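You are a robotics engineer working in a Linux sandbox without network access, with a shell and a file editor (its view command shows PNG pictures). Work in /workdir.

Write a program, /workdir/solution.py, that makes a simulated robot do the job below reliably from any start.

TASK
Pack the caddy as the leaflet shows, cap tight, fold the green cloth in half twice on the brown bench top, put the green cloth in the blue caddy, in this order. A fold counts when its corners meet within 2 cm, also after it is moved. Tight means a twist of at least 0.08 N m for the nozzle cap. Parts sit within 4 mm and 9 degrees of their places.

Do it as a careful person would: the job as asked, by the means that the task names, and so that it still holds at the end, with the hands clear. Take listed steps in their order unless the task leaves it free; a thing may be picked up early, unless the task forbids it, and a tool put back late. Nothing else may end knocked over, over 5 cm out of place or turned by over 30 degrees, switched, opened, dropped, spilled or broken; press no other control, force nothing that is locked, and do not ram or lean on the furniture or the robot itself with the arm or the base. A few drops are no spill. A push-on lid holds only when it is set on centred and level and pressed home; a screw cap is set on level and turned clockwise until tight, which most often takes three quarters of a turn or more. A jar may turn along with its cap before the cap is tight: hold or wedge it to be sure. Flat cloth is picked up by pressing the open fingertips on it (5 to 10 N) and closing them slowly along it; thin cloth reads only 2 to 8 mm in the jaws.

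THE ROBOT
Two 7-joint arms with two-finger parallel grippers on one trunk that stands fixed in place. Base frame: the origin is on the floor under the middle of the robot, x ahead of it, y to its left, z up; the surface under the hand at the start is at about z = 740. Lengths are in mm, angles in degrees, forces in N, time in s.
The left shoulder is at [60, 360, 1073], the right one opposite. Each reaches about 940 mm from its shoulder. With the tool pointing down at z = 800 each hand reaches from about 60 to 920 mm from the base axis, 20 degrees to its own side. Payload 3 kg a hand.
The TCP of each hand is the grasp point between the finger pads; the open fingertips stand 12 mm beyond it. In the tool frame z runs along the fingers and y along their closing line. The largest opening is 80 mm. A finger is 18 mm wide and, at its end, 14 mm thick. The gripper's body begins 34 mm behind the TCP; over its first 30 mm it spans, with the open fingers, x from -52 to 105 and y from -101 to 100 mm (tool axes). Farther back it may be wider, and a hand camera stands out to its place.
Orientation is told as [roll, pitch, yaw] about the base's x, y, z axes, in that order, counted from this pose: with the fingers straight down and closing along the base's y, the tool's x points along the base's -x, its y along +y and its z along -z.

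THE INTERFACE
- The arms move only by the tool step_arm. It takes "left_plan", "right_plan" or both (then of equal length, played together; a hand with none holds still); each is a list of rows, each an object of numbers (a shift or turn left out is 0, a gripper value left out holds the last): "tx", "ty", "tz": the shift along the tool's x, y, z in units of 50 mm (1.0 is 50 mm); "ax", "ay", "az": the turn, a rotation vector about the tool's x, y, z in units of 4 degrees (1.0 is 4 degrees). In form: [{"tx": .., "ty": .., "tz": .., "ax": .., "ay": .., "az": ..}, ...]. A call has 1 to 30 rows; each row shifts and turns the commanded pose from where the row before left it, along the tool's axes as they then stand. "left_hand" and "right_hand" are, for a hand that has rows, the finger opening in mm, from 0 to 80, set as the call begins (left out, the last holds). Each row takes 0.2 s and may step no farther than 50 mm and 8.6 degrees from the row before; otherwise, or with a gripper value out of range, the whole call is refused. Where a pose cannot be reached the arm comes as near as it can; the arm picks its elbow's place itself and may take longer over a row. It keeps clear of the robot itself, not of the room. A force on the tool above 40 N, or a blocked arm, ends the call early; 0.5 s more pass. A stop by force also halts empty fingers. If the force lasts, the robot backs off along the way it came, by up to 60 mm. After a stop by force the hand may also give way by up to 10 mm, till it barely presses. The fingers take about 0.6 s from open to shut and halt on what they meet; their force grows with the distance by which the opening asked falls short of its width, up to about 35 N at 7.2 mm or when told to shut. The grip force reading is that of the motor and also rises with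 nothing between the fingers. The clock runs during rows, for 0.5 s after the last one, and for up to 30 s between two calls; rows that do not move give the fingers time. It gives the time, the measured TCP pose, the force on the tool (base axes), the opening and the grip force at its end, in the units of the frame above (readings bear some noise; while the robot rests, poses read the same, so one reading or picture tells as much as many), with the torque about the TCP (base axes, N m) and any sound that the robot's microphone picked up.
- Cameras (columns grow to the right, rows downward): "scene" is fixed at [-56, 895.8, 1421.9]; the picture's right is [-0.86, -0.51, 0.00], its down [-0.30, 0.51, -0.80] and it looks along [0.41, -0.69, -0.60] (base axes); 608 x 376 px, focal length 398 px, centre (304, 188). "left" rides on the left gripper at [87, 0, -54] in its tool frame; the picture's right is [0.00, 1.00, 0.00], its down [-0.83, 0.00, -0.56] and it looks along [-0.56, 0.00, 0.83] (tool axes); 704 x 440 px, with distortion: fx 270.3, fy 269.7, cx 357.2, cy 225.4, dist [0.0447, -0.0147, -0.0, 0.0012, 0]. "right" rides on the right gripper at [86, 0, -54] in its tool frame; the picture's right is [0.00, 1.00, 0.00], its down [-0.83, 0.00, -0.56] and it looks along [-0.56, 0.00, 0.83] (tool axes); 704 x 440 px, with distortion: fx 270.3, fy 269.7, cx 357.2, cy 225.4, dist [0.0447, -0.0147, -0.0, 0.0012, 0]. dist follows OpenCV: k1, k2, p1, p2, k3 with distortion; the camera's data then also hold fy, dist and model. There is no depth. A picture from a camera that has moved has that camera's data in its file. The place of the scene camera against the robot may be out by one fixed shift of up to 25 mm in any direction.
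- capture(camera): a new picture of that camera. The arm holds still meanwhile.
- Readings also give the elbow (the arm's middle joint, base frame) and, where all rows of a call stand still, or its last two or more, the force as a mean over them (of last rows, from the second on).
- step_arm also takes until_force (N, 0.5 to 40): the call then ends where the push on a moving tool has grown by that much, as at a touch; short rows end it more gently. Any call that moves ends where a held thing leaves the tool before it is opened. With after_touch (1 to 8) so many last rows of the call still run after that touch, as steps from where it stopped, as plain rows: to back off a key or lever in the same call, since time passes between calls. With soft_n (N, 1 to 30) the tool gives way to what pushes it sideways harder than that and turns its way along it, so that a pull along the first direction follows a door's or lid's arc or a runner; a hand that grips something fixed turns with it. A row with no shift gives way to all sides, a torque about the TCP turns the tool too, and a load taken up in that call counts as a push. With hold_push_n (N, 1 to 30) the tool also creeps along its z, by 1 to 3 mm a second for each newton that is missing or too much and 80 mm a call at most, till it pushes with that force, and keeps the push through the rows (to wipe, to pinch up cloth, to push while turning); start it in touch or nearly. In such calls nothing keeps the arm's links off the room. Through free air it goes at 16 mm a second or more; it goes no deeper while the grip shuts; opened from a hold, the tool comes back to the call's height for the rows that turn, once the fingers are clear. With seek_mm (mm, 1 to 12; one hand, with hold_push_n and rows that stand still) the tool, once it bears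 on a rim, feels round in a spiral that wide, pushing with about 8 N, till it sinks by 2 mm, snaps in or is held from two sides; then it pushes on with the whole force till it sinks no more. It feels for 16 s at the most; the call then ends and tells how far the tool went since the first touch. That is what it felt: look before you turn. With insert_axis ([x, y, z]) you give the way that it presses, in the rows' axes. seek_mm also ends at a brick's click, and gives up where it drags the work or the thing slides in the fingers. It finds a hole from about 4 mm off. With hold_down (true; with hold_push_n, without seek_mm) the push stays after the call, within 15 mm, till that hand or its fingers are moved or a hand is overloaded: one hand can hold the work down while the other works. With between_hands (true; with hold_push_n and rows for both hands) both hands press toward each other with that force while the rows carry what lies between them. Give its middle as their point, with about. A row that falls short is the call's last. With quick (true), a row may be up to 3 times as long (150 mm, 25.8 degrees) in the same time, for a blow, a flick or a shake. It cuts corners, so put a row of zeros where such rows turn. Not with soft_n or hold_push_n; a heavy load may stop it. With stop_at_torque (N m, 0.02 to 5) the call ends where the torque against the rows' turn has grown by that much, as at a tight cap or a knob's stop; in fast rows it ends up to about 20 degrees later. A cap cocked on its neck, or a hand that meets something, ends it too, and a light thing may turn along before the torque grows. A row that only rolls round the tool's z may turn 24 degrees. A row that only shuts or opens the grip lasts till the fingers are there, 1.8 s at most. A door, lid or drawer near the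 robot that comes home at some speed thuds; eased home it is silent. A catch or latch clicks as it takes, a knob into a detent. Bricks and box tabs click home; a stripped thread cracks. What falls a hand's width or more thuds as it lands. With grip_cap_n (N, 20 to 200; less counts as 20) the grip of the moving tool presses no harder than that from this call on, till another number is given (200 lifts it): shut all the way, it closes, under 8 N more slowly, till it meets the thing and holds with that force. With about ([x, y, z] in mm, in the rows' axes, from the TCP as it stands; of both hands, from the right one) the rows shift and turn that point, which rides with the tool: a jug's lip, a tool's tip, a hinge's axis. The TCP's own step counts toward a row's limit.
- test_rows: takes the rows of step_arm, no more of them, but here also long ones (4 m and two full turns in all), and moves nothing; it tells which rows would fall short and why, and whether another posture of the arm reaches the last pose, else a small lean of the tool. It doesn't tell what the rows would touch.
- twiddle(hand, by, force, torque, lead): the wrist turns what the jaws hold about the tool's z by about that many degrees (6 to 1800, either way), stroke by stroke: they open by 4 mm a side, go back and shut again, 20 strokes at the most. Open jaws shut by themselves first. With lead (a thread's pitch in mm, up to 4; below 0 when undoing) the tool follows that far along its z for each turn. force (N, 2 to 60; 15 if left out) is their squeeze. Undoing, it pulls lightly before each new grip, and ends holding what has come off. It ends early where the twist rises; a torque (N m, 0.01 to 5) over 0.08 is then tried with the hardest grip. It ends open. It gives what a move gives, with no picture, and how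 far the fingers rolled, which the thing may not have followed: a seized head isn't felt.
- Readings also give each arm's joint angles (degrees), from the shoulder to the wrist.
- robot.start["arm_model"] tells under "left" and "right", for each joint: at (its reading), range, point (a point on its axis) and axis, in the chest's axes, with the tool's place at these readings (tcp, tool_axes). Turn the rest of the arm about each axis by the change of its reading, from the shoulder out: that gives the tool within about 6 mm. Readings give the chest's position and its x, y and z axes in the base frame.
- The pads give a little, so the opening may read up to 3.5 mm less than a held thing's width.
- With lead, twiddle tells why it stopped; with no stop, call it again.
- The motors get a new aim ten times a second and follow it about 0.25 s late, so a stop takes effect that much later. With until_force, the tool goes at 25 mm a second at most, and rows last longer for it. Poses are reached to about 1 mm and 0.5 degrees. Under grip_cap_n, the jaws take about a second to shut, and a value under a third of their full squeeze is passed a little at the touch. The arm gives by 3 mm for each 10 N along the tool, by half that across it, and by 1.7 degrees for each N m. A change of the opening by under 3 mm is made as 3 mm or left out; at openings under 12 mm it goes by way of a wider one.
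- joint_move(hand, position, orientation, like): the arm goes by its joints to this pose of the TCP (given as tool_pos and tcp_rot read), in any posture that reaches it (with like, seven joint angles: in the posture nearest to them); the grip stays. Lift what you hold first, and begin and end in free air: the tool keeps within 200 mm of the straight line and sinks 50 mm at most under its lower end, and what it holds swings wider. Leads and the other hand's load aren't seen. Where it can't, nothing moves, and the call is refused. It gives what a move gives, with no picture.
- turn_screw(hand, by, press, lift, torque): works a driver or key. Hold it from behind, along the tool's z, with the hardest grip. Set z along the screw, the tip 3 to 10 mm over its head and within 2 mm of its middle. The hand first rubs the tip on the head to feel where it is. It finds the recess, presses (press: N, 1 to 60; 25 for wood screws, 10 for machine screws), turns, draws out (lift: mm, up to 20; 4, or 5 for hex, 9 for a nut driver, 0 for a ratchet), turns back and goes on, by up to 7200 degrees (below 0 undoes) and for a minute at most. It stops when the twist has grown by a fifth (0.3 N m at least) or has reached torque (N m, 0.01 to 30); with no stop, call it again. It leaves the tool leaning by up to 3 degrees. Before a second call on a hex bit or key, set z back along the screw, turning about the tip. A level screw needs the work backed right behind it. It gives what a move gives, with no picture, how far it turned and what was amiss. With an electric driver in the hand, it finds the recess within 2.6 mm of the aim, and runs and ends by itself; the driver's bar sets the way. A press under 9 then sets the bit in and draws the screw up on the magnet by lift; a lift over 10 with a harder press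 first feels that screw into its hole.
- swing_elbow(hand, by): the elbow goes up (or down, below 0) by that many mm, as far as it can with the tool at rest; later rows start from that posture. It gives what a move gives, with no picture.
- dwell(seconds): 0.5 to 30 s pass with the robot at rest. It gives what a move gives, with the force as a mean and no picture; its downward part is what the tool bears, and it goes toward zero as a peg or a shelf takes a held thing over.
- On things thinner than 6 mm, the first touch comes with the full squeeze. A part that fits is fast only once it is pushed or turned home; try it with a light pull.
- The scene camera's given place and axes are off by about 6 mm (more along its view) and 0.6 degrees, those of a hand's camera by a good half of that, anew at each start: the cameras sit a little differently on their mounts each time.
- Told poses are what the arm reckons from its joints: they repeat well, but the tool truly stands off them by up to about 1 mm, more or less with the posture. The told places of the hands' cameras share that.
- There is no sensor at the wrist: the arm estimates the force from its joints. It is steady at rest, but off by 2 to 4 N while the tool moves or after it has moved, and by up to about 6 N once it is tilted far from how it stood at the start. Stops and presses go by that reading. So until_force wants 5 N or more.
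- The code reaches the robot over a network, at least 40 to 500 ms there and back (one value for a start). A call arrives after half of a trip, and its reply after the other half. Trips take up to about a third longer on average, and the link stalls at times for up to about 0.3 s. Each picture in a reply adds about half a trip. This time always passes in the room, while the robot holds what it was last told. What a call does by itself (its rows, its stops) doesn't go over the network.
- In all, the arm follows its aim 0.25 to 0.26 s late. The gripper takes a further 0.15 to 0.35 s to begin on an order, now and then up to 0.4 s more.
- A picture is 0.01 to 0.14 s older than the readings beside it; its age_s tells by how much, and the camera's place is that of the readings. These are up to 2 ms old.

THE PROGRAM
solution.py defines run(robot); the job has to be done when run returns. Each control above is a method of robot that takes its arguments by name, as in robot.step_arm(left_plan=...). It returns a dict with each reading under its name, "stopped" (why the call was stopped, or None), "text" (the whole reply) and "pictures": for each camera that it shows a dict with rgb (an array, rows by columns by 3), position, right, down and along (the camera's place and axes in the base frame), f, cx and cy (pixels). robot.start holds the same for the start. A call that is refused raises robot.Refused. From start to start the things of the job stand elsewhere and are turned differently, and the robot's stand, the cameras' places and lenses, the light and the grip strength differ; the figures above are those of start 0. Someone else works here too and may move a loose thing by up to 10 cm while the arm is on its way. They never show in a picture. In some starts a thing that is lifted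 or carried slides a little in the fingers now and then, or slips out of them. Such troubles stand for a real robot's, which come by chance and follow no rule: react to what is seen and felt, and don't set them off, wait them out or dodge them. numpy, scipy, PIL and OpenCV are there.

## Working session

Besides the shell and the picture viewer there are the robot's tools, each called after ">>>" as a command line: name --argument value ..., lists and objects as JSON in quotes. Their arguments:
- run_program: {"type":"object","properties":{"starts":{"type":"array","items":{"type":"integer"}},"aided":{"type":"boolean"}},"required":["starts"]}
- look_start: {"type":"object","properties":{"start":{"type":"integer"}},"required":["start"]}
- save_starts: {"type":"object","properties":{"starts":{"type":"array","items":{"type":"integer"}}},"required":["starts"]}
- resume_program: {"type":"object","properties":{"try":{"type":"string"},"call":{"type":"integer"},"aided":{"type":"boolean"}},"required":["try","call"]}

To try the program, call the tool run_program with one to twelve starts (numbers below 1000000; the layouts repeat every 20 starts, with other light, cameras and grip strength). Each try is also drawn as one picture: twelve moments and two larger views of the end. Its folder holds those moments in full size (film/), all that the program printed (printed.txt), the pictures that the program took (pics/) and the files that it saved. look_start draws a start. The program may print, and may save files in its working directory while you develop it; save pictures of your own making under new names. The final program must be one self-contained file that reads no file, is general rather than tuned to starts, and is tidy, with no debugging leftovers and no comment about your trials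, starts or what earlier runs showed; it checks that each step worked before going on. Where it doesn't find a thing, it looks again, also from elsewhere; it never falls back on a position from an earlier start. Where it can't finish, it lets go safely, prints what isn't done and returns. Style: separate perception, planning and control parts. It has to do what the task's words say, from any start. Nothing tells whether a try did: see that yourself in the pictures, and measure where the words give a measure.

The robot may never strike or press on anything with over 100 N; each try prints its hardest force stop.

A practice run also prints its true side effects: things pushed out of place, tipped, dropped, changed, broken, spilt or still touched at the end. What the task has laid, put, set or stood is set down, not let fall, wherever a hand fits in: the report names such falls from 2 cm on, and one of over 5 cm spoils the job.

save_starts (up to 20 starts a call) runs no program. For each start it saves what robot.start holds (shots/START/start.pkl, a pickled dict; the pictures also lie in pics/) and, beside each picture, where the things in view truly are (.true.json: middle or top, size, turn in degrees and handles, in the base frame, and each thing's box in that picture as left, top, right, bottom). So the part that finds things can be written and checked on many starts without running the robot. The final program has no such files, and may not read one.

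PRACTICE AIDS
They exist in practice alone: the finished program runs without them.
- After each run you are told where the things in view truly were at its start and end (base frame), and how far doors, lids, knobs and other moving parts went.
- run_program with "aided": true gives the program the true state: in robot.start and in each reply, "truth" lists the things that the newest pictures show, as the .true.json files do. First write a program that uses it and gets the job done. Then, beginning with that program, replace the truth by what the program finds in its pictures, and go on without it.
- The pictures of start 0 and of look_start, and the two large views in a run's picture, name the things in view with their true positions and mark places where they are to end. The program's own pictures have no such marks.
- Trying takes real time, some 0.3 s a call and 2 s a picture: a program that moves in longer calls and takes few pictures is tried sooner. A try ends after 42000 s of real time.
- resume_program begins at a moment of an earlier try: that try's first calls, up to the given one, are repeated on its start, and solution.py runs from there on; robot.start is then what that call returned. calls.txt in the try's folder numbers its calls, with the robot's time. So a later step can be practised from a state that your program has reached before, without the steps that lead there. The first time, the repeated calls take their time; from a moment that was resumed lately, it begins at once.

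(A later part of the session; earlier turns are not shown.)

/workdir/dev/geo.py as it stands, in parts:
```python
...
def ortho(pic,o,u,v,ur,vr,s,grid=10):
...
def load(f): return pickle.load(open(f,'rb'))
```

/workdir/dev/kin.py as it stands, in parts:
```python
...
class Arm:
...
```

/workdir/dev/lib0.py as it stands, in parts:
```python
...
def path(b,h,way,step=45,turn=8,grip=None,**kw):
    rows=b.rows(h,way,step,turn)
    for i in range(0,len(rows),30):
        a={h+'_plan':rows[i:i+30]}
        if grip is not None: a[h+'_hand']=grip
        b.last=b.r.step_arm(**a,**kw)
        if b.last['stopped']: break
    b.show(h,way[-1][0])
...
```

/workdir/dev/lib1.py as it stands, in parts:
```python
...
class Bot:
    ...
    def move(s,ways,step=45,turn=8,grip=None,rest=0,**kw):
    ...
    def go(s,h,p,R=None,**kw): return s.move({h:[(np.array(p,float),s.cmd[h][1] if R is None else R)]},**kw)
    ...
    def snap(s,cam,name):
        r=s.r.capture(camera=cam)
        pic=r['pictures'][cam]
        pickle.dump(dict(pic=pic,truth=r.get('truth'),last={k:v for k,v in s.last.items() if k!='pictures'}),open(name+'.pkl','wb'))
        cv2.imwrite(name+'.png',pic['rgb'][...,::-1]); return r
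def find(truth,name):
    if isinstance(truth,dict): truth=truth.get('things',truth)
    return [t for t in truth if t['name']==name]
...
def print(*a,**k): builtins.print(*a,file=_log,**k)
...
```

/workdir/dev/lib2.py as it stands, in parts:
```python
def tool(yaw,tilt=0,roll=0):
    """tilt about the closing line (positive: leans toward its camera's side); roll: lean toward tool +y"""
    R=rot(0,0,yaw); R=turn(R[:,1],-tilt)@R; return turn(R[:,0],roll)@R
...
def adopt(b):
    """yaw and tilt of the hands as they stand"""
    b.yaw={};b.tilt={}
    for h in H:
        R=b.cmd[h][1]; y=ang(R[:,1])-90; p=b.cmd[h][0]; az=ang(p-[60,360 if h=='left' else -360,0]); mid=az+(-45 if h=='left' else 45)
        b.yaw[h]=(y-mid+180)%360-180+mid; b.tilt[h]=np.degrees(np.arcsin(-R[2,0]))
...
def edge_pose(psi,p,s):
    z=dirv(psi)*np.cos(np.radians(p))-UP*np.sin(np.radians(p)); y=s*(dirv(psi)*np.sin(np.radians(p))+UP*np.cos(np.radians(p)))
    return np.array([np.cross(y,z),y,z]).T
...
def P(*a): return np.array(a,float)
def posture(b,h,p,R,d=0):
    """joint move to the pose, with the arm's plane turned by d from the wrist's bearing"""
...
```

```bash
cd /workdir; cat dev/e20.py; tail -30 runs/024_start25/log.txt
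```

```text
SG={'right':1,'left':-1}
def slerp(R,Q,t): return R@Rot.from_rotvec(Rot.from_matrix(R.T@Q).as_rotvec()*t).as_matrix()
def flat(v): return np.array(v,float)*[1,1,0]
def unroll(c,edge):
    c=np.array(c,float); 
    if c[2]<738: c[0]=edge-np.hypot(edge-c[0],741-c[2])
    return flat(c)
def to_edge(b,get,edge,yl,tag,over=28):
    for k in range(4):
        r,l=get(); W=np.linalg.norm(l-r); T=(90-ang(l-r)+180)%360-180; m=(r+l)/2
        print('EDGE',tag,r-[edge,0,0],l-[edge,yl,0],round(T,1))
        if max(abs(r[0]-edge+over),abs(l[0]-edge+over))<5 and abs(l[1]-yl)<25: return
        if k==3: return
        if abs(l[1]-yl)<20 and abs(T)<10: yl=l[1]
        inw=np.cross(unit(l-r),UP); ins=over+22; s=m+inw*ins; e=P(edge-over+ins,yl-W/2,0)
        if k==0: posture(b,'right',P(s[0],s[1],860),tool(-T),-15)
        drag(b,s,-T,e,T,op=76); see(b,tag+str(k))
def clamp2(b,r,l,edge,tag,z=747,deep=15):
    y={'right':r[1],'left':l[1]}; R={h:edge_pose(87*SG[h],45,SG[h]) for h in H}; x=edge-16
    for h in H: posture(b,h,P(max(x,330),y[h]-SG[h]*70,850),R[h],-15 if h=='right' else 0)
    b.move({h:[(P(x,y[h]-SG[h]*55,808),R[h]),(P(x,y[h]-SG[h]*50,z-4),R[h])] for h in H},grip=72)
    see(b,tag+'0',H)
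    b.move({h:[(P(x,y[h]+SG[h]*deep,z-4),R[h]),(P(x,y[h]+SG[h]*deep,z),R[h])] for h in H},step=20); b.grip(H,0,n=4)
    print('CLAMP',[b.last[h+'_grip_width'] for h in H]); see(b,tag+'1',H)
    return R
def fold(b,R,far,tag,back=23):
    p0={h:b.cmd[h][0] for h in H}; u=unit(far['left']-far['right']); inw=np.cross(u,UP); th=ang(u)-90
    p1={h:far[h]+u*SG[h]*15-inw*back+UP*764 for h in H}; D=np.linalg.norm(flat(p1['left']+p1['right']-p0['left']-p0['right']))/2
    R1={h:tool(-90*SG[h]+th,-45) for h in H}
    prof=[(.07,.09,0),(.2,.22,.3),(.35,.35,.7),(.52,.42,1),(.7,.3,1),(.9,.09,1),(1,0,1)]
    b.move({h:[(p0[h]+(p1[h]-p0[h])*s+UP*D*z,slerp(R[h],R1[h],k)) for s,z,k in prof[:4]] for h in H},step=20)
    see(b,tag+'0')
    b.move({h:[(p0[h]+(p1[h]-p0[h])*s+UP*D*z,slerp(R[h],R1[h],k)) for s,z,k in prof[4:]] for h in H},step=20,rest=1)
    see(b,tag+'1',H); b.grip(H,50,n=2)
    b.move({h:[(b.cmd[h][0]-R1[h][:,2]*45,R1[h]),(b.cmd[h][0]-R1[h][:,2]*60+UP*80-inw*40,R1[h])] for h in H})
    return see(b,tag+'2',H)
def run(robot):
    b=Bot(robot); adopt(b); n=start_no()//20; b.arm={h:Arm(robot.start,h) for h in H}
    A,B,C,D=cloth(robot.start)
    cad=[t for t in find(robot.start['truth'],'blue caddy') if 'top' in t][0]['top']; cx,cy=cad[0],cad[1]-35; edge=cx-175
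    ymin=445-(edge-245)*1.2
    own=lambda: np.array(find(b.last['truth'],'green cloth')[0]['own_corners'])
    park=lambda: posture(b,'left',P(480,560,1000),tool(0))
    if n%2==0:
        o=(A+B+C+D)/4; u=unit(A+D-B-C); th=ang(u); hw=np.linalg.norm(A+D-B-C)/4; S=20
        pinch(b,{'right':(o-u*(hw-S),th),'left':(o+u*(hw-S),th)},'a0',50,8)
        xa=min(edge+170,540); yk=cy+200; p=b.cmd['right'][0]; a=heading(b); L=202
        pair(b,[([p[0],p[1],740+L+25],a),([xa+215,yk+20,740+L+25],90)],step=30,rest=2)
        out=P(-1,0,0); R=lay(b,H[::-1],out,L,[xa+10,yk+20]); letgo(b,H,out,R)
        A,B,C,D=see(b,'a2')
    else:
        park(); to_edge(b,lambda:[unroll(c,edge) for c in own()[[1,0]]],edge,max(A[1],ymin,cy+500),'p')
        A,B,C,D=own(); R=clamp2(b,B,A,edge,'q'); A,B,C,D=own()
        A,B,C,D=fold(b,R,{'right':flat(C),'left':flat(D)},'r')
    print('FOLD1',B-C,A-D); park()
    def ends():
        A,B,C,D=own(); K=unroll((B+C)/2,edge); ol=outline(b); u=unit(flat(A+D)/2-K); g=K+np.cross(UP,u)*198
        E=ol[np.argmin(np.linalg.norm(flat(ol)-g,axis=1))]; E=unroll(E,edge) if np.linalg.norm(flat(E)-g)<30 else g
        return K,E
    to_edge(b,ends,edge,max(ymin,cy+420),'b')
    A,B,C,D=own(); R=clamp2(b,*ends(),edge,'c'); A,B,C,D=own(); K2=flat(A+D)/2; ol=outline(b); E2=flat(ol[np.argmax(ol[:,0]+ol[:,1])]); print('far',K2,E2)
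    c=fold(b,R,{'right':K2,'left':K2+unit(E2-K2)*198},'d'); print('FOLD2',spread(c),(c-c.mean(0))[:,:2].round().tolist())
    park(); st={'u':P(-1,0,0)}
    def side():
        K=unroll(own().mean(0),edge); ol=outline(b); g=K+st['u']*158; N=ol[np.argmin(np.linalg.norm(flat(ol)-g,axis=1))]; st['u']=P(0,1,0)
        return K,unroll(N,edge)
    to_edge(b,side,edge,max(ymin,cy+350),'e'); print('spread',spread(own()))
    R=clamp2(b,*side(),edge,'f'); print('spread',spread(own()))
    p={h:b.cmd[h][0] for h in H}; W=p['left'][1]-p['right'][1]; L=192
    R1={'right':tool(-90,-45),'left':tool(90,-45)}; R2={'right':tool(-90,-12),'left':tool(90,-45)}
    b.move({h:[(p[h]+[20,0,28],R[h]),(p[h]+[70,0,90],slerp(R[h],R1[h],.5)),(p[h]+[150,0,L+65],R1[h])] for h in H},step=25)
    yr=cy+42-W/2
    way=lambda pts:{h:[(P(cx+x,yr+W*(h=='left'),z),R2[h] if k else R1[h]) for x,z,k in pts] for h in H}
    b.move(way([(110,782+L+25,0)]),step=25,rest=2); see(b,'g0',['scene','right'])
    b.move(way([(115,746+L+15,0),(85,746+L-10,0),(10,860,1),(-55,800,1),(-78,778,1)]),step=20,rest=1)
    see(b,'g1',['scene','right']); b.grip(H,40,n=2); b.move({h:[(b.cmd[h][0]-R2[h][:,2]*40,R2[h]),(b.cmd[h][0]-R2[h][:,2]*40+UP*100,R2[h])] for h in H})
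    c=see(b,'g2',['scene','right']); print('FINAL',spread(c),(c-[cx,cy+35,0]).tolist())
like [ 41  41  18  92 -15  49  49]
t 4.6 (8) r [451.2, 212.5, 860.0] [-0.4, 0.1, 15.4] e [0.  0.1 0. ] F [-0.3, -0.8, 0.3] w 80.0 0.1 q [ 42  41  16  92 -14  49  48]
t 5.7 (10) r [451.2, 213.1, 768.5] [0.4, 0.1, 15.4] e [0.  0.7 0.5] F [0.5, -1.3, 0.7] w 76.0 0.0 q [ 44  51  14  90 -16  41  49]
t 8.9 (21) r [452.1, 213.4, 754.2] [0.3, 0.1, 15.4] e [ 0.9  1.  11.2] F [0.1, -1.9, 0.1] w 76.0 0.7 q [ 44  53  13  89 -16  40  49]
   STOP stopped in row 13 (right hand): the force on the tool changed by as much as was asked; the commanded pose now lies on the row's line, as far along as 
t 11.4 (34) r [366.9, 193.8, 753.8] [0.1, -0.4, 0.3] e [-0.1  0.7 -0.4] F [2.1, -0.2, 7.4] w 75.9 0.1 q [ 51  44  10 106 -14  32  70]
t 12.4 (39) r [365.7, 192.3, 829.4] [0.2, -0.3, 0.2] e [-1.2 -1.5 -4.4] F [-0.2, -1.0, -1.2] w 76.0 0.1 q [ 49  34  12 109 -11  38  68]
CLOTH p0 [[323, 348, 704], [329, 31, 731], [728, 60, 741], [700, 380, 741]] top 746.0 open 1.0 outline [[323, 348], [329, 31], [728, 60], [700, 380]]
EDGE p [-18.9  31.    0. ] [-43.  -6.   0.] -4.4
t 13.8 (45) r [364.1, 193.3, 768.8] [-0.2, 0.0, 4.1] e [ 0.2 -0.   0.8] F [-0.6, -0.6, -0.3] w 76.0 0.0 q [ 50  42  11 106 -14  33  66]
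t 16.9 (60) r [364.2, 193.9, 754.2] [-0.1, 0.0, 4.1] e [ 0.3  0.6 11.2] F [-0.9, -1.0, 0.9] w 76.0 0.1 q [ 51  44  10 106 -14  32  66]
   STOP stopped in row 13 (right hand): the force on the tool changed by as much as was asked; the commanded pose now lies on the row's line, as far along as 
t 18.6 (72) r [367.6, 189.1, 753.9] [0.1, -0.2, 0.1] e [ 0.6  0.1 -0.3] F [-1.0, 1.0, 3.5] w 75.9 0.1 q [ 51  43  10 107 -13  31  69]
t 19.6 (80) r [367.0, 188.8, 831.5] [0.1, -0.2, 0.1] e [-0.6 -0.3 -2.4] F [-0.5, -0.3, -0.6] w 76.0 0.1 q [ 49  34  12 109 -11  38  68]
CLOTH p1 [[324, 342, 701], [330, 29, 731], [728, 60, 741], [698, 380, 741]] top 746.0 open 1.0 outline [[324, 342], [330, 29], [728, 60], [698, 380]]
EDGE p [-18.  29.   0.] [-44.3  -6.    0. ] -4.8
t 21.0 (88) r [363.1, 189.3, 765.8] [-0.2, 0.4, 4.7] e [-0.6 -0.4 -2.2] F [-0.7, 0.2, -0.8] w 76.0 0.0 q [ 50  42  11 107 -13  33  65]
t 23.7 (101) r [363.1, 189.6, 754.2] [-0.1, 0.4, 4.7] e [-0.6 -0.1 11.2] F [-0.8, -0.8, 0.6] w 76.0 0.0 q [ 50  43  10 107 -13  32  65]
   STOP stopped in row 10 (right hand): the force on the tool changed by as much as was asked; the commanded pose now lies on the row's line, as far along as 
t 25.4 (111) r [367.7, 185.7, 753.8] [0.1, -0.2, 0.2] e [ 0.7  0.8 -0.4] F [-1.8, 2.6, 5.9] w 75.8 0.1 q [ 51  43   9 107 -13  31  69]
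t 26.4 (116) r [367.9, 184.7, 830.5] [0.2, -0.2, 0.1] e [ 0.2 -1.  -3.3] F [-1.1, 0.1, 0.0] w 76.0 0.0 q [ 50  33  11 110 -10  37  67]
CLOTH p2 [[322, 339, 701], [331, 26, 732], [728, 60, 741], [697, 380, 741]] top 746.0 open 1.0 outline [[322, 339], [331, 26], [728, 60], [697, 380]]
EDGE p [-16.6  26.    0. ] [-45.2  -3.    0. ] -5.2
like [ 37  -7 -68 164  44  51 -66]
t 28.7 (125) l [329.6, 408.5, 850.1] [-45.1, 0.1, 3.0] e [-0.4 -0.5  0.1] F [2.6, -0.7, 0.4] w 80.0 0.0 q [ 34  -6 -66 164  45  52 -66]
like [ 18   5  27 154 117  30 -65]
t 32.5 (131) r [330.1, -44.0, 850.5] [44.9, 0.0, -3.2] e [0.1 0.  0.5] F [0.2, 0.5, -1.0] w 76.0 0.0 q [ 23   5  22 154 117  30 -64]
t 34.1 (134) l [328.5, 390.5, 756.1] [-45.0, 0.5, 2.8] e [-0.5  1.5 13.1] F [2.0, -2.3, 0.6] w 72.0 0.1 q [ 30  31 -48 156  80  68 -92]
t 34.1 (134) r [329.1, -24.6, 754.7] [45.0, 0.0, -3.0] e [ 0.1 -0.6 11.7] F [-1.0, -0.1, 0.1] w 72.0 0.0 q [ 21  27  22 144 131  31 -88]
   STOP stopped in row 4 (left hand): the force on the tool passed its limit at 40 N (the readings are from after the stop); the commanded pose is now the mea
```

```bash
cd /workdir; ls runs/024_start25 runs/024_start25/film | head -60; cat dev/geo.py; python3 - <<'E'
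import json,glob
for s in (0,5,7,14):
    t=json.load(open(glob.glob(f'shots/{s}/**/*scene*.true.json',recursive=True)[0]))
    t=t if isinstance(t,list) else t.get('things',t)
    print(s,[(x['name'],x.get('top') or x.get('middle'),x.get('size')) for x in t if 'bench' in x['name'] or 'table' in x['name']])
E
```

```text
runs/024_start25:
calls.txt
film
film.png
log.txt
p0r.pkl
p0r.png
p1r.pkl
p1r.png
p2r.pkl
p2r.png
pics
printed.txt
solution.py

runs/024_start25/film:
00_0s.png
01_6s.png
02_6s.png
03_11s.png
04_11s.png
05_17s.png
06_17s.png
07_24s.png
08_24s.png
09_33s.png
10_33s.png
11_34s.png
import numpy as np,cv2,pickle
from scipy.spatial.transform import Rotation as Rot
def proj(pic,P):
    P=np.asarray(P,float); d=P-np.array(pic['position']); z=d@np.array(pic['along'])
    x=d@np.array(pic['right'])/z; y=d@np.array(pic['down'])/z
    k1,k2,p1,p2,k3=pic.get('dist',[0]*5); r=x*x+y*y; g=1+k1*r+k2*r*r+k3*r**3
    return np.stack([pic['cx']+pic['f']*(x*g+2*p1*x*y+p2*(r+2*x*x)),pic['cy']+pic.get('fy',pic['f'])*(y*g+p1*(r+2*y*y)+2*p2*x*y)],-1)
def ortho(pic,o,u,v,ur,vr,s,grid=10):
    U=np.arange(ur[0],ur[1],1/s); V=np.arange(vr[1],vr[0],-1/s)
    P=np.array(o,float)+U[None,:,None]*np.array(u,float)+V[:,None,None]*np.array(v,float)
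    m=proj(pic,P).astype(np.float32); im=cv2.remap(pic['rgb'][...,::-1],m[...,0],m[...,1],cv2.INTER_CUBIC)
    if grid:
        for a in range(int(np.ceil(ur[0]/grid))*grid,int(ur[1]),grid):
            for b in range(int(np.ceil(vr[0]/grid))*grid,int(vr[1]),grid):
                c=(int((a-ur[0])*s),int((vr[1]-b)*s)); cv2.circle(im,c,2 if a%(5*grid)==0 and b%(5*grid)==0 else 1,(0,0,255) if a%(5*grid)==0 or b%(5*grid)==0 else (0,255,0),-1)
        for a in range(int(np.ceil(ur[0]/grid/5))*grid*5,int(ur[1]),grid*5): cv2.putText(im,str(a),(int((a-ur[0])*s),12),0,.45,(0,255,255),1)
        for b in range(int(np.ceil(vr[0]/grid/5))*grid*5,int(vr[1]),grid*5): cv2.putText(im,str(b),(0,int((vr[1]-b)*s)),0,.45,(0,255,255),1)
    return im
def load(f): return pickle.load(open(f,'rb'))
0 [('brown bench top', [595.0, 135.0, 740.0], [900.0, 680.0])]
5 [('brown bench top', [695.0, 35.0, 740.0], [900.0, 680.0])]
7 [('brown bench top', [645.0, -15.0, 740.0], [900.0, 680.0])]
14 [('brown bench top', [795.0, 35.0, 740.0], [900.0, 680.0])]
```

View /workdir/runs/024_start25/film/11_34s.png

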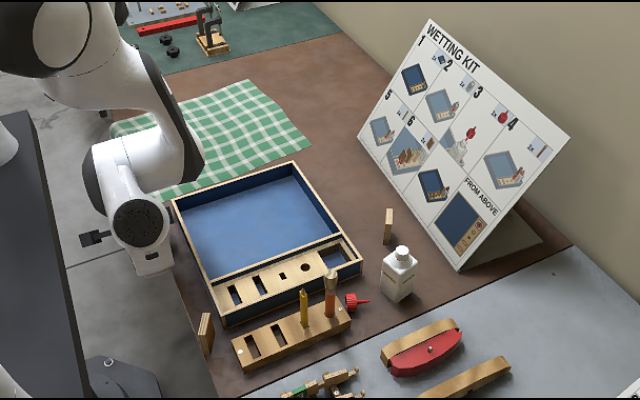

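```bash
cd /workdir; python3 - <<'E'
import json,glob,cv2,numpy as np
for s in range(20):
    t=json.load(open(glob.glob(f'shots/{s}/**/*scene*.true.json',recursive=True)[0]))
    t=t if isinstance(t,list) else t.get('things',t)
    print(s,[(x['name'],x.get('top') or x.get('middle'),x.get('size'),x.get('turn')) for x in t if 'bench' in x['name'] or 'table' in x['name']], [np.array(x['own_corners'])[:,:2].astype(int).tolist() for x in t if 'own_corners' in x])
ims=[cv2.imread(glob.glob(f'shots/{s}/**/000_left.png',recursive=True)[0]) for s in (0,5,7,14)]
cv2.imwrite('dev/v.png',np.vstack([np.hstack(ims[:2]),np.hstack(ims[2:])]))
E
```

```text
0 [('brown bench top', [595.0, 135.0, 740.0], [900.0, 680.0], None)] [[[299, 512], [262, 192], [662, 142], [698, 462]]]
1 [('brown bench top', [745.0, 85.0, 740.0], [900.0, 680.0], None)] [[[418, 458], [441, 138], [843, 162], [820, 482]]]
2 [('brown bench top', [745.0, 85.0, 740.0], [900.0, 680.0], None)] [[[447, 465], [424, 145], [825, 110], [848, 431]]]
3 [('brown bench top', [695.0, 85.0, 740.0], [900.0, 680.0], None)] [[[363, 421], [421, 105], [818, 174], [759, 490]]]
4 [('brown bench top', [645.0, 35.0, 740.0], [900.0, 680.0], None)] [[[375, 436], [333, 118], [731, 60], [774, 379]]]
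5 [('brown bench top', [695.0, 35.0, 740.0], [900.0, 680.0], None)] [[[359, 354], [446, 45], [835, 148], [748, 458]]]
6 [('brown bench top', [695.0, 135.0, 740.0], [900.0, 680.0], None)] [[[386, 553], [349, 234], [748, 183], [785, 502]]]
7 [('brown bench top', [645.0, -15.0, 740.0], [900.0, 680.0], None)] [[[352, 316], [369, -5], [771, 11], [755, 332]]]
8 [('brown bench top', [695.0, 85.0, 740.0], [900.0, 680.0], None)] [[[380, 455], [391, 133], [793, 142], [783, 463]]]
9 [('brown bench top', [695.0, -15.0, 740.0], [900.0, 680.0], None)] [[[383, 322], [356, 2], [757, -37], [784, 284]]]
10 [('brown bench top', [745.0, -15.0, 740.0], [900.0, 680.0], None)] [[[399, 318], [406, -4], [809, 1], [801, 322]]]
11 [('brown bench top', [745.0, -15.0, 740.0], [900.0, 680.0], None)] [[[400, 317], [411, -4], [813, 5], [802, 327]]]
12 [('brown bench top', [645.0, 85.0, 740.0], [900.0, 680.0], None)] [[[353, 515], [314, 196], [713, 143], [752, 462]]]
13 [('brown bench top', [745.0, 35.0, 740.0], [900.0, 680.0], None)] [[[484, 394], [483, 72], [886, 67], [885, 389]]]
14 [('brown bench top', [795.0, 35.0, 740.0], [900.0, 680.0], None)] [[[478, 382], [449, 62], [850, 21], [879, 342]]]
15 [('brown bench top', [745.0, 135.0, 740.0], [900.0, 680.0], None)] [[[439, 509], [398, 190], [797, 135], [838, 454]]]
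16 [('brown bench top', [645.0, 85.0, 740.0], [900.0, 680.0], None)] [[[309, 459], [361, 142], [759, 203], [707, 520]]]
17 [('brown bench top', [695.0, -15.0, 740.0], [900.0, 680.0], None)] [[[393, 370], [347, 52], [745, -10], [791, 308]]]
18 [('brown bench top', [645.0, 85.0, 740.0], [900.0, 680.0], None)] [[[357, 425], [366, 104], [769, 111], [759, 433]]]
19 [('brown bench top', [695.0, 35.0, 740.0], [900.0, 680.0], None)] [[[407, 387], [424, 66], [826, 82], [810, 403]]]
```

View /workdir/dev/v.png

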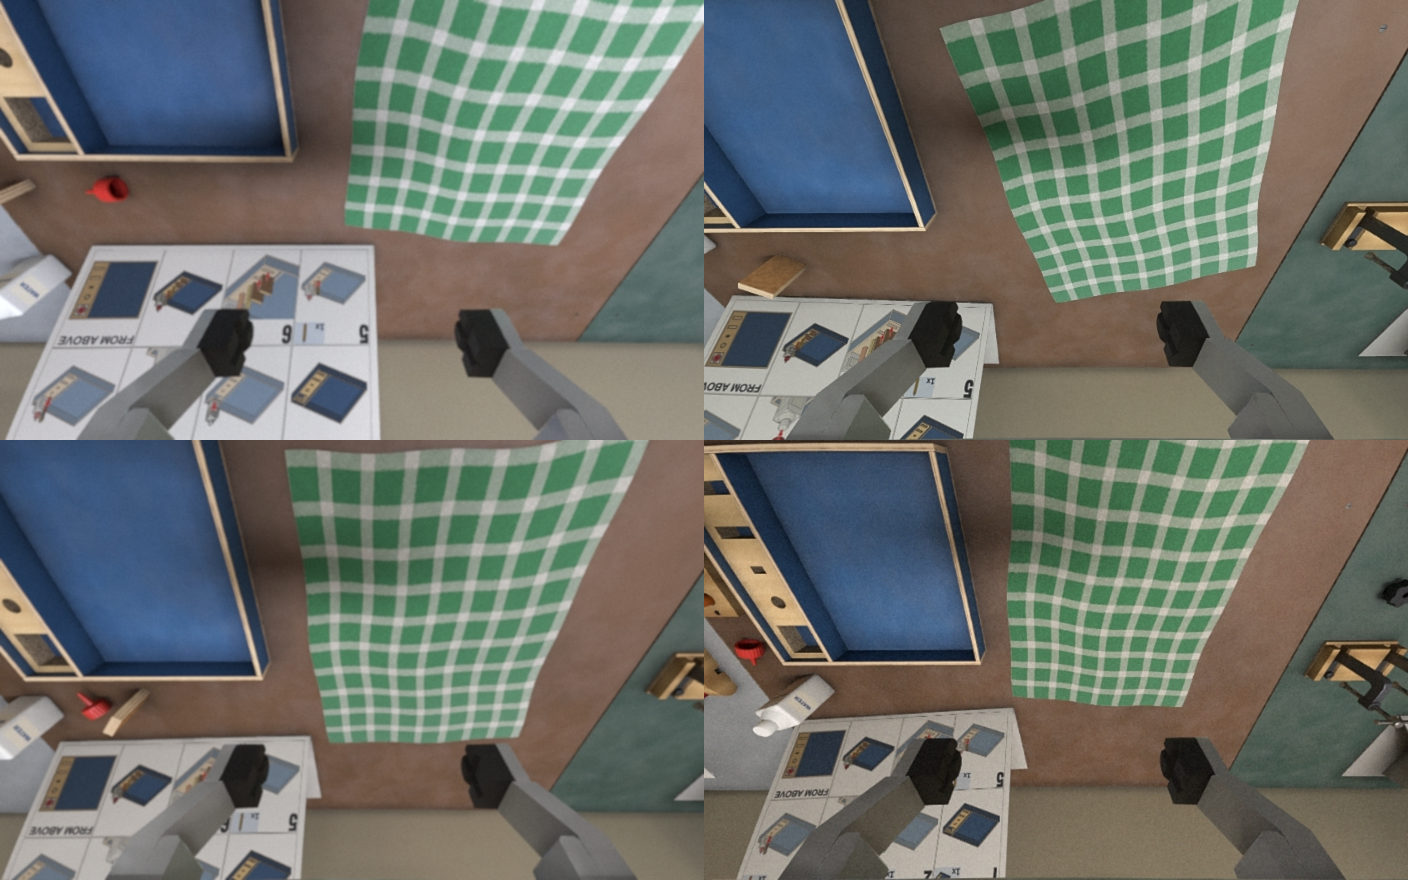

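```bash
cd /workdir; python3 - <<'E'
import sys; sys.path.insert(0,'dev')
from geo import *
ims=[]
for s in (0,5,7,14,4,9):
    st=load(f'shots/{s}/start.pkl'); pic=st['pictures']['scene']
    ims.append(ortho(pic,[0,0,740],[0,-1,0],[1,0,0],(-800,0),(100,700),.55,grid=20))
cv2.imwrite('dev/v.png',np.vstack([np.hstack(ims[:3]),np.hstack(ims[3:])]))
E
```

```text
(no output)
```

View /workdir/dev/v.png

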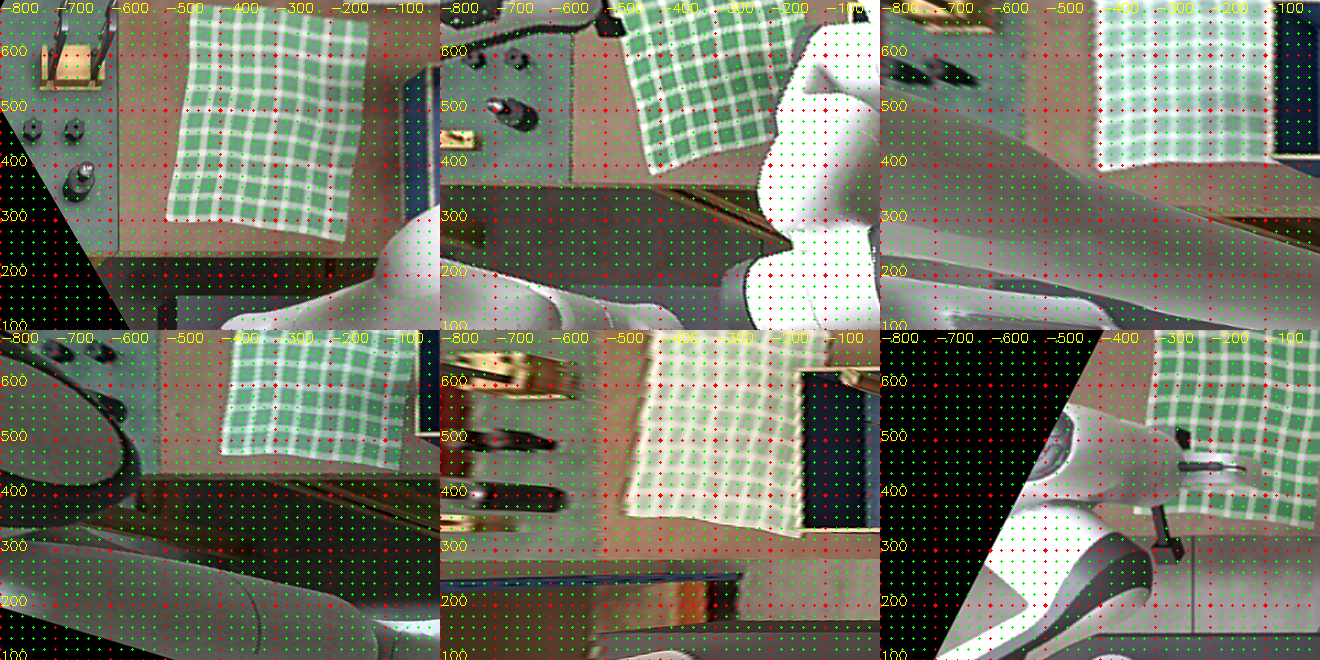

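```bash
cd /workdir; cat > dev/e21.py <<'E'
SG={'right':1,'left':-1}
def run(robot):
    b=Bot(robot); adopt(b); b.arm={h:Arm(robot.start,h) for h in H}; b.strict=False
    cad=[t for t in find(robot.start['truth'],'blue caddy') if 'top' in t][0]['top']; cx,cy=cad[0],cad[1]-35; edge=cx-175
    ymin=445-(edge-245)*1.2
    for h,ys in (('left',[max(ymin+50,cy+420),cy+560]),('right',[max(ymin-160,cy+200)-50])):
        for i,y in enumerate(ys):
            for psi in (87,80):
                R=edge_pose(psi*SG[h],45,SG[h])
                if i==0 and psi==87: posture(b,h,P(max(edge-16,330),y,850),R,-15 if h=='right' else 0)
                b.move({h:[(P(edge-35,y,808),R)]},grip=72); b.move({h:[(P(edge-35,y,743),R)]},step=8,until_force=10)
                b.go(h,P(edge+5,y,743),R,step=2,until_force=7)
                print('CLEAR',h,round(y-cy),psi,'x-edge',b.last[h+'_tool_pos'][0]-edge,b.last[h+'_ft_force'],b.last[h+'_wrist_torque']); b.snap(h,'%s%d_%d'%(h[0],i,psi))
                b.go(h,P(edge-35,y,743),R); b.go(h,P(edge-35,y,808),R)
        if h=='left': b.go(h,P(max(edge-16,330),y,870),R); posture(b,'left',P(480,560,1000),tool(0))
E
cat dev/lib1.py dev/kin.py dev/lib2.py dev/e21.py > solution.py
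```

```text
(no output)
```

>>> run_program --starts '[25,0,7]' --aided true

```text
start 25: the program ran to its end; ended at 66 s after 40 calls; force stops 0; side effects: none; picture: runs/025_start25/film.png
truly, at the start (base frame, mm): square bottle middle [686.0, -365.0, 795.0], turned -167.0 degrees; round brush middle [553.0, -370.0, 808.0], turned -90.0 degrees; flat pencil middle [507.0, -370.0, 806.0], turned -90.0 degrees; clamp pad middle [735.0, -254.0, 770.0], turned 56.0 degrees; clamp pad middle [360.0, -321.0, 770.0], turned -119.0 degrees; nozzle cap middle [609.0, -365.0, 755.0], turned -21.0 degrees; green cloth middle [602.0, 249.0, 741.0], its own corners [[360.0, 354.0, 741.0], [446.0, 44.0, 741.0], [835.0, 148.0, 741.0], [748.0, 458.0, 741.0]], 100% lying open; brown bench top top [695.0, 35.0, 740.0], turned -90.0 degrees; blue caddy top [520.0, -125.0, 746.0], turned -90.0 degrees; blue caddy middle [520.0, -160.0, 761.0], turned -90.0 degrees; green rib middle [471.0, -472.0, 761.0], turned -90.0 degrees; black rib middle [466.0, -509.0, 761.0], turned -90.0 degrees; tip block middle [662.0, -491.0, 760.0], turned -90.0 degrees; red rib middle [476.0, -546.0, 761.0], turned -90.0 degrees; blue rib middle [469.0, -583.0, 761.0], turned -90.0 degrees; root block middle [678.0, -565.0, 757.0], turned -90.0 degrees
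truly, at the end (base frame, mm): square bottle middle [686.0, -365.0, 795.0], turned -167.0 degrees; round brush middle [553.0, -370.0, 808.0], turned -90.0 degrees; flat pencil middle [507.0, -370.0, 806.0], turned -90.0 degrees; clamp pad middle [735.0, -254.0, 770.0], turned 56.0 degrees; clamp pad middle [360.0, -321.0, 770.0], turned -119.0 degrees; nozzle cap middle [609.0, -365.0, 755.0], turned -21.0 degrees; green cloth middle [602.0, 249.0, 741.0], its own corners [[360.0, 354.0, 741.0], [446.0, 44.0, 741.0], [835.0, 148.0, 741.0], [748.0, 458.0, 741.0]], 100% lying open; brown bench top top [695.0, 35.0, 740.0], turned -90.0 degrees; blue caddy top [520.0, -125.0, 746.0], turned -90.0 degrees; iron weight middle [455.0, 575.0, 770.0], turned -90.0 degrees; star knob middle [555.0, 580.0, 750.0], turned -90.0 degrees; clamp screw middle [687.0, 548.0, 831.0], turned -90.0 degrees; clamp screw middle [687.0, 623.0, 831.0], turned -90.0 degrees; locating dowel middle [411.0, 670.0, 765.0], turned -90.0 degrees; star knob middle [555.0, 655.0, 750.0], turned -90.0 degrees; upright c-clamp middle [671.0, 548.0, 793.0], turned -90.0 degrees

start 0: the program ran to its end; ended at 76 s after 40 calls; force stops 0; side effects: none; picture: runs/025_start0/film.png
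truly, at the start (base frame, mm): square bottle middle [741.0, -323.0, 795.0], turned -169.0 degrees; round brush middle [453.0, -270.0, 808.0], turned -90.0 degrees; flat pencil middle [407.0, -270.0, 806.0], turned -90.0 degrees; clamp pad middle [301.0, -324.0, 770.0], turned -11.0 degrees; clamp pad middle [604.0, -280.0, 770.0], turned -74.0 degrees; nozzle cap middle [601.0, -163.0, 755.0], turned -84.0 degrees; green cloth middle [484.0, 323.0, 741.0], its own corners [[299.0, 512.0, 741.0], [262.0, 192.0, 741.0], [662.0, 142.0, 741.0], [698.0, 462.0, 741.0]], 100% lying open; brown bench top top [595.0, 135.0, 740.0], turned -90.0 degrees; blue caddy top [420.0, -25.0, 746.0], turned -90.0 degrees; tip block middle [563.0, -390.0, 760.0], turned -90.0 degrees; root block middle [578.0, -465.0, 757.0], turned -90.0 degrees; green rib middle [371.0, -372.0, 761.0], turned -90.0 degrees; blue caddy middle [420.0, -60.0, 761.0], turned -90.0 degrees; leaflet middle [793.0, -24.0, 873.0], turned -90.0 degrees; black rib middle [366.0, -409.0, 761.0], turned -90.0 degrees; hinge bracket middle [548.0, -520.0, 754.0], turned -90.0 degrees
truly, at the end (base frame, mm): square bottle middle [741.0, -323.0, 795.0], turned -169.0 degrees; round brush middle [453.0, -270.0, 808.0], turned -90.0 degrees; flat pencil middle [407.0, -270.0, 806.0], turned -90.0 degrees; clamp pad middle [301.0, -324.0, 770.0], turned -11.0 degrees; clamp pad middle [604.0, -280.0, 770.0], turned -74.0 degrees; nozzle cap middle [601.0, -163.0, 755.0], turned -84.0 degrees; green cloth middle [484.0, 323.0, 741.0], its own corners [[299.0, 512.0, 741.0], [262.0, 192.0, 741.0], [662.0, 142.0, 741.0], [698.0, 462.0, 741.0]], 100% lying open; brown bench top top [595.0, 135.0, 740.0], turned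 -90.0 degrees; blue caddy top [420.0, -25.0, 746.0], turned -90.0 degrees; clamp screw middle [587.0, 648.0, 831.0], turned -90.0 degrees; upright c-clamp middle [570.0, 648.0, 793.0], turned -90.0 degrees; clamp screw middle [587.0, 723.0, 831.0], turned -90.0 degrees; star knob middle [455.0, 680.0, 750.0], turned -90.0 degrees; upright c-clamp middle [570.0, 723.0, 793.0], turned -90.0 degrees; iron weight middle [355.0, 675.0, 770.0], turned -90.0 degrees; star knob middle [455.0, 755.0, 750.0], turned -90.0 degrees

start 7: the program ran to its end; ended at 76 s after 40 calls; force stops 0; side effects: none; picture: runs/025_start7/film.png
truly, at the start (base frame, mm): square bottle middle [681.0, -424.0, 795.0], turned -179.0 degrees; round brush middle [503.0, -420.0, 808.0], turned -90.0 degrees; flat pencil middle [457.0, -420.0, 806.0], turned -90.0 degrees; clamp pad middle [312.0, -386.0, 770.0], turned -76.0 degrees; clamp pad middle [664.0, -269.0, 770.0], turned 138.0 degrees; nozzle cap middle [662.0, -332.0, 755.0], turned -161.0 degrees; green cloth middle [566.0, 160.0, 741.0], its own corners [[352.0, 316.0, 741.0], [369.0, -5.0, 741.0], [771.0, 11.0, 741.0], [755.0, 332.0, 741.0]], 100% lying open; brown bench top top [645.0, -15.0, 740.0], turned -90.0 degrees; blue caddy top [470.0, -175.0, 746.0], turned -90.0 degrees; blue caddy middle [470.0, -210.0, 761.0], turned -90.0 degrees; green rib middle [421.0, -522.0, 761.0], turned -90.0 degrees; black rib middle [416.0, -559.0, 761.0], turned -90.0 degrees; red rib middle [427.0, -596.0, 761.0], turned -90.0 degrees; tip block middle [613.0, -540.0, 760.0], turned -90.0 degrees; blue rib middle [419.0, -633.0, 761.0], turned -90.0 degrees; root block middle [628.0, -615.0, 757.0],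 turned -90.0 degrees
truly, at the end (base frame, mm): square bottle middle [681.0, -424.0, 795.0], turned -179.0 degrees; round brush middle [503.0, -420.0, 808.0], turned -90.0 degrees; flat pencil middle [457.0, -420.0, 806.0], turned -90.0 degrees; clamp pad middle [312.0, -386.0, 770.0], turned -76.0 degrees; clamp pad middle [664.0, -269.0, 770.0], turned 138.0 degrees; nozzle cap middle [662.0, -332.0, 755.0], turned -161.0 degrees; green cloth middle [566.0, 160.0, 741.0], its own corners [[352.0, 316.0, 741.0], [369.0, -5.0, 741.0], [771.0, 11.0, 741.0], [755.0, 332.0, 741.0]], 100% lying open; brown bench top top [645.0, -15.0, 740.0], turned -90.0 degrees; blue caddy top [470.0, -175.0, 746.0], turned -90.0 degrees; clamp screw middle [637.0, 573.0, 831.0], turned -90.0 degrees; clamp screw middle [637.0, 498.0, 831.0], turned -90.0 degrees; upright c-clamp middle [620.0, 573.0, 793.0], turned -90.0 degrees; star knob middle [505.0, 530.0, 750.0], turned -90.0 degrees; iron weight middle [405.0, 525.0, 770.0], turned -90.0 degrees; star knob middle [505.0, 605.0, 750.0], turned -90.0 degrees; upright c-clamp middle [620.0, 498.0, 793.0], turned -90.0 degrees
```

```bash
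cd /workdir; for d in runs/025_*; do echo $d; grep -E "CLEAR|TXT|STOP" $d/log.txt | cut -c1-170; done
```

```text
runs/025_start0
   STOP stopped in row 11 (left hand): the force on the tool changed by as much as was asked; the commanded pose now lies on the row's line, as far along as t
CLEAR left 555 87 x-edge -17.19999999999999 [-0.8, 2.6, -1.0] [0.1, 0.06, -0.08]
   STOP stopped in row 16 (left hand): the force on the tool changed by as much as was asked; the commanded pose now lies on the row's line, as far along as t
CLEAR left 555 80 x-edge -7.699999999999989 [-0.4, 2.0, -0.4] [0.5, -0.12, -0.13]
   STOP stopped in row 12 (left hand): the force on the tool changed by as much as was asked; the commanded pose now lies on the row's line, as far along as t
CLEAR left 560 87 x-edge -16.0 [1.9, 0.9, -0.2] [0.23, 0.16, -0.31]
   STOP stopped in row 16 (left hand): the force on the tool changed by as much as was asked; the commanded pose now lies on the row's line, as far along as t
CLEAR left 560 80 x-edge -7.599999999999994 [0.0, 2.2, 0.5] [0.32, 0.23, -0.09]
   STOP stopped in row 12 (right hand): the force on the tool changed by as much as was asked; the commanded pose now lies on the row's line, as far along as 
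CLEAR right 295 87 x-edge -16.900000000000006 [-2.6, -1.1, -0.9] [0.06, 0.02, -0.27]
   STOP stopped in row 17 (right hand): the force on the tool changed by as much as was asked; the commanded pose now lies on the row's line, as far along as 
CLEAR right 295 80 x-edge -7.099999999999994 [0.3, -1.5, -1.9] [0.23, 0.07, 0.19]
runs/025_start25
   STOP stopped in row 13 (left hand): the force on the tool changed by as much as was asked; the commanded pose now lies on the row's line, as far along as t
CLEAR left 535 87 x-edge -15.399999999999977 [-1.1, -0.4, 1.4] [0.23, -0.13, 0.34]
   STOP stopped in row 15 (left hand): the force on the tool changed by as much as was asked; the commanded pose now lies on the row's line, as far along as t
CLEAR left 535 80 x-edge -8.5 [0.6, 0.1, 0.0] [0.14, -0.04, 0.0]
   STOP stopped in row 13 (left hand): the force on the tool changed by as much as was asked; the commanded pose now lies on the row's line, as far along as t
CLEAR left 560 87 x-edge -14.699999999999989 [1.2, -0.2, 0.5] [0.21, -0.15, -0.08]
   STOP stopped in row 16 (left hand): the force on the tool changed by as much as was asked; the commanded pose now lies on the row's line, as far along as t
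CLEAR left 560 80 x-edge -8.399999999999977 [1.2, -0.9, 0.8] [0.08, -0.1, 0.0]
   STOP stopped in row 13 (right hand): the force on the tool changed by as much as was asked; the commanded pose now lies on the row's line, as far along as 
CLEAR right 275 87 x-edge -15.699999999999989 [-1.1, 0.7, -0.2] [-0.15, 0.11, -0.29]
   STOP stopped in row 16 (right hand): the force on the tool changed by as much as was asked; the commanded pose now lies on the row's line, as far along as 
CLEAR right 275 80 x-edge -8.199999999999989 [-1.5, 0.3, 0.7] [0.08, 0.09, -0.23]
runs/025_start7
   STOP stopped in row 13 (left hand): the force on the tool changed by as much as was asked; the commanded pose now lies on the row's line, as far along as t
CLEAR left 645 87 x-edge -15.699999999999989 [-2.0, 0.5, 0.0] [0.12, 0.08, 0.18]
   STOP stopped in row 15 (left hand): the force on the tool changed by as much as was asked; the commanded pose now lies on the row's line, as far along as t
CLEAR left 645 80 x-edge -8.699999999999989 [-2.2, 0.2, 1.9] [0.28, -0.03, 0.12]
   TXT ["left hand out of reach, approached as far as the arm can: row 3 (row 3: the arm would meet the robot's body; short by 4.0 mm and 0.0 degrees)"]
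   STOP stopped in row 20 (left hand): the force on the tool changed by as much as was asked; the commanded pose now lies on the row's line, as far along as t
CLEAR left 560 87 x-edge -14.399999999999977 [-3.6, -1.7, 2.2] [0.4, -0.13, 0.11]
   TXT ["left hand out of reach, approached as far as the arm can: row 1 (row 1: the arm would meet the robot's body; short by 10.0 mm and 0.0 degrees)"]
   TXT ["left hand out of reach, approached as far as the arm can: row 1 (row 1: the arm would meet the robot's body; short by 27.0 mm and 0.0 degrees)"]
   TXT ["left hand out of reach, approached as far as the arm can: row 1 (row 1: the arm would meet the robot's body; short by 28.0 mm and 4.0 degrees)"]
   TXT ["left hand out of reach, approached as far as the arm can: row 1 (row 1: the arm would meet the robot's body; short by 6.0 mm and 4.0 degrees)"]
   STOP stopped in row 13 (left hand): the force on the tool changed by as much as was asked; the commanded pose now lies on the row's line, as far along as t
CLEAR left 560 80 x-edge -10.100000000000023 [0.7, 0.8, 2.2] [0.14, 0.0, -0.18]
   TXT ["left hand out of reach, approached as far as the arm can: row 1 (row 1: the arm would meet the robot's body; short by 15.0 mm and 2.0 degrees)"]
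   TXT ["left hand out of reach, approached as far as the arm can: row 1 (row 1: the arm would meet the robot's body; short by 29.0 mm and 1.0 degrees)"]
   STOP stopped in row 12 (right hand): the force on the tool changed by as much as was asked; the commanded pose now lies on the row's line, as far along as 
CLEAR right 385 87 x-edge -16.600000000000023 [-1.7, -0.1, 2.3] [-0.14, 0.24, -0.39]
   STOP stopped in row 16 (right hand): the force on the tool changed by as much as was asked; the commanded pose now lies on the row's line, as far along as 
CLEAR right 385 80 x-edge -8.600000000000023 [-0.1, 0.9, 0.0] [0.05, -0.01, -0.46]
```

```bash
cd /workdir
cat > dev/e21.py <<'E'
SG={'right':1,'left':-1}
def slerp(R,Q,t): return R@Rot.from_rotvec(Rot.from_matrix(R.T@Q).as_rotvec()*t).as_matrix()
def run(robot):
    b=Bot(robot); adopt(b); b.arm={h:Arm(robot.start,h) for h in H}; b.strict=False
    h='left'
    posture(b,'right',P(450,-200,1000),tool(0))
    for ln in (45,55,62):
        R=edge_pose(-82,90-ln,-1); posture(b,h,P(380,480,880),R,0)
        for edge in (245,295,345):
            for y in (250,290,330,370,410):
                x=edge-16; R1=tool(90,-45)
                pts=[(P(x+60,y+90,850),R),(P(x,y+55,820),R),(P(x,y+50,743),R),(P(x,y-15,743),R)]+[(P(x+dx,y-15,747+dz),slerp(R,R1,k)) for dx,dz,k in [(5,20,.3),(16,45,.65),(38,75,1),(90,110,1),(150,125,1),(270,17,1)]]
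                rows,_=b.rows({h:pts},step=1000,turn=180)
                r=robot.test_rows(left_plan=rows[h])
                print('T',ln,edge,y,[l[:260] for l in r['text'].split('\n')][:2])
E
cat dev/lib1.py dev/kin.py dev/lib2.py dev/e21.py > solution.py
```

```text
(no output)
```

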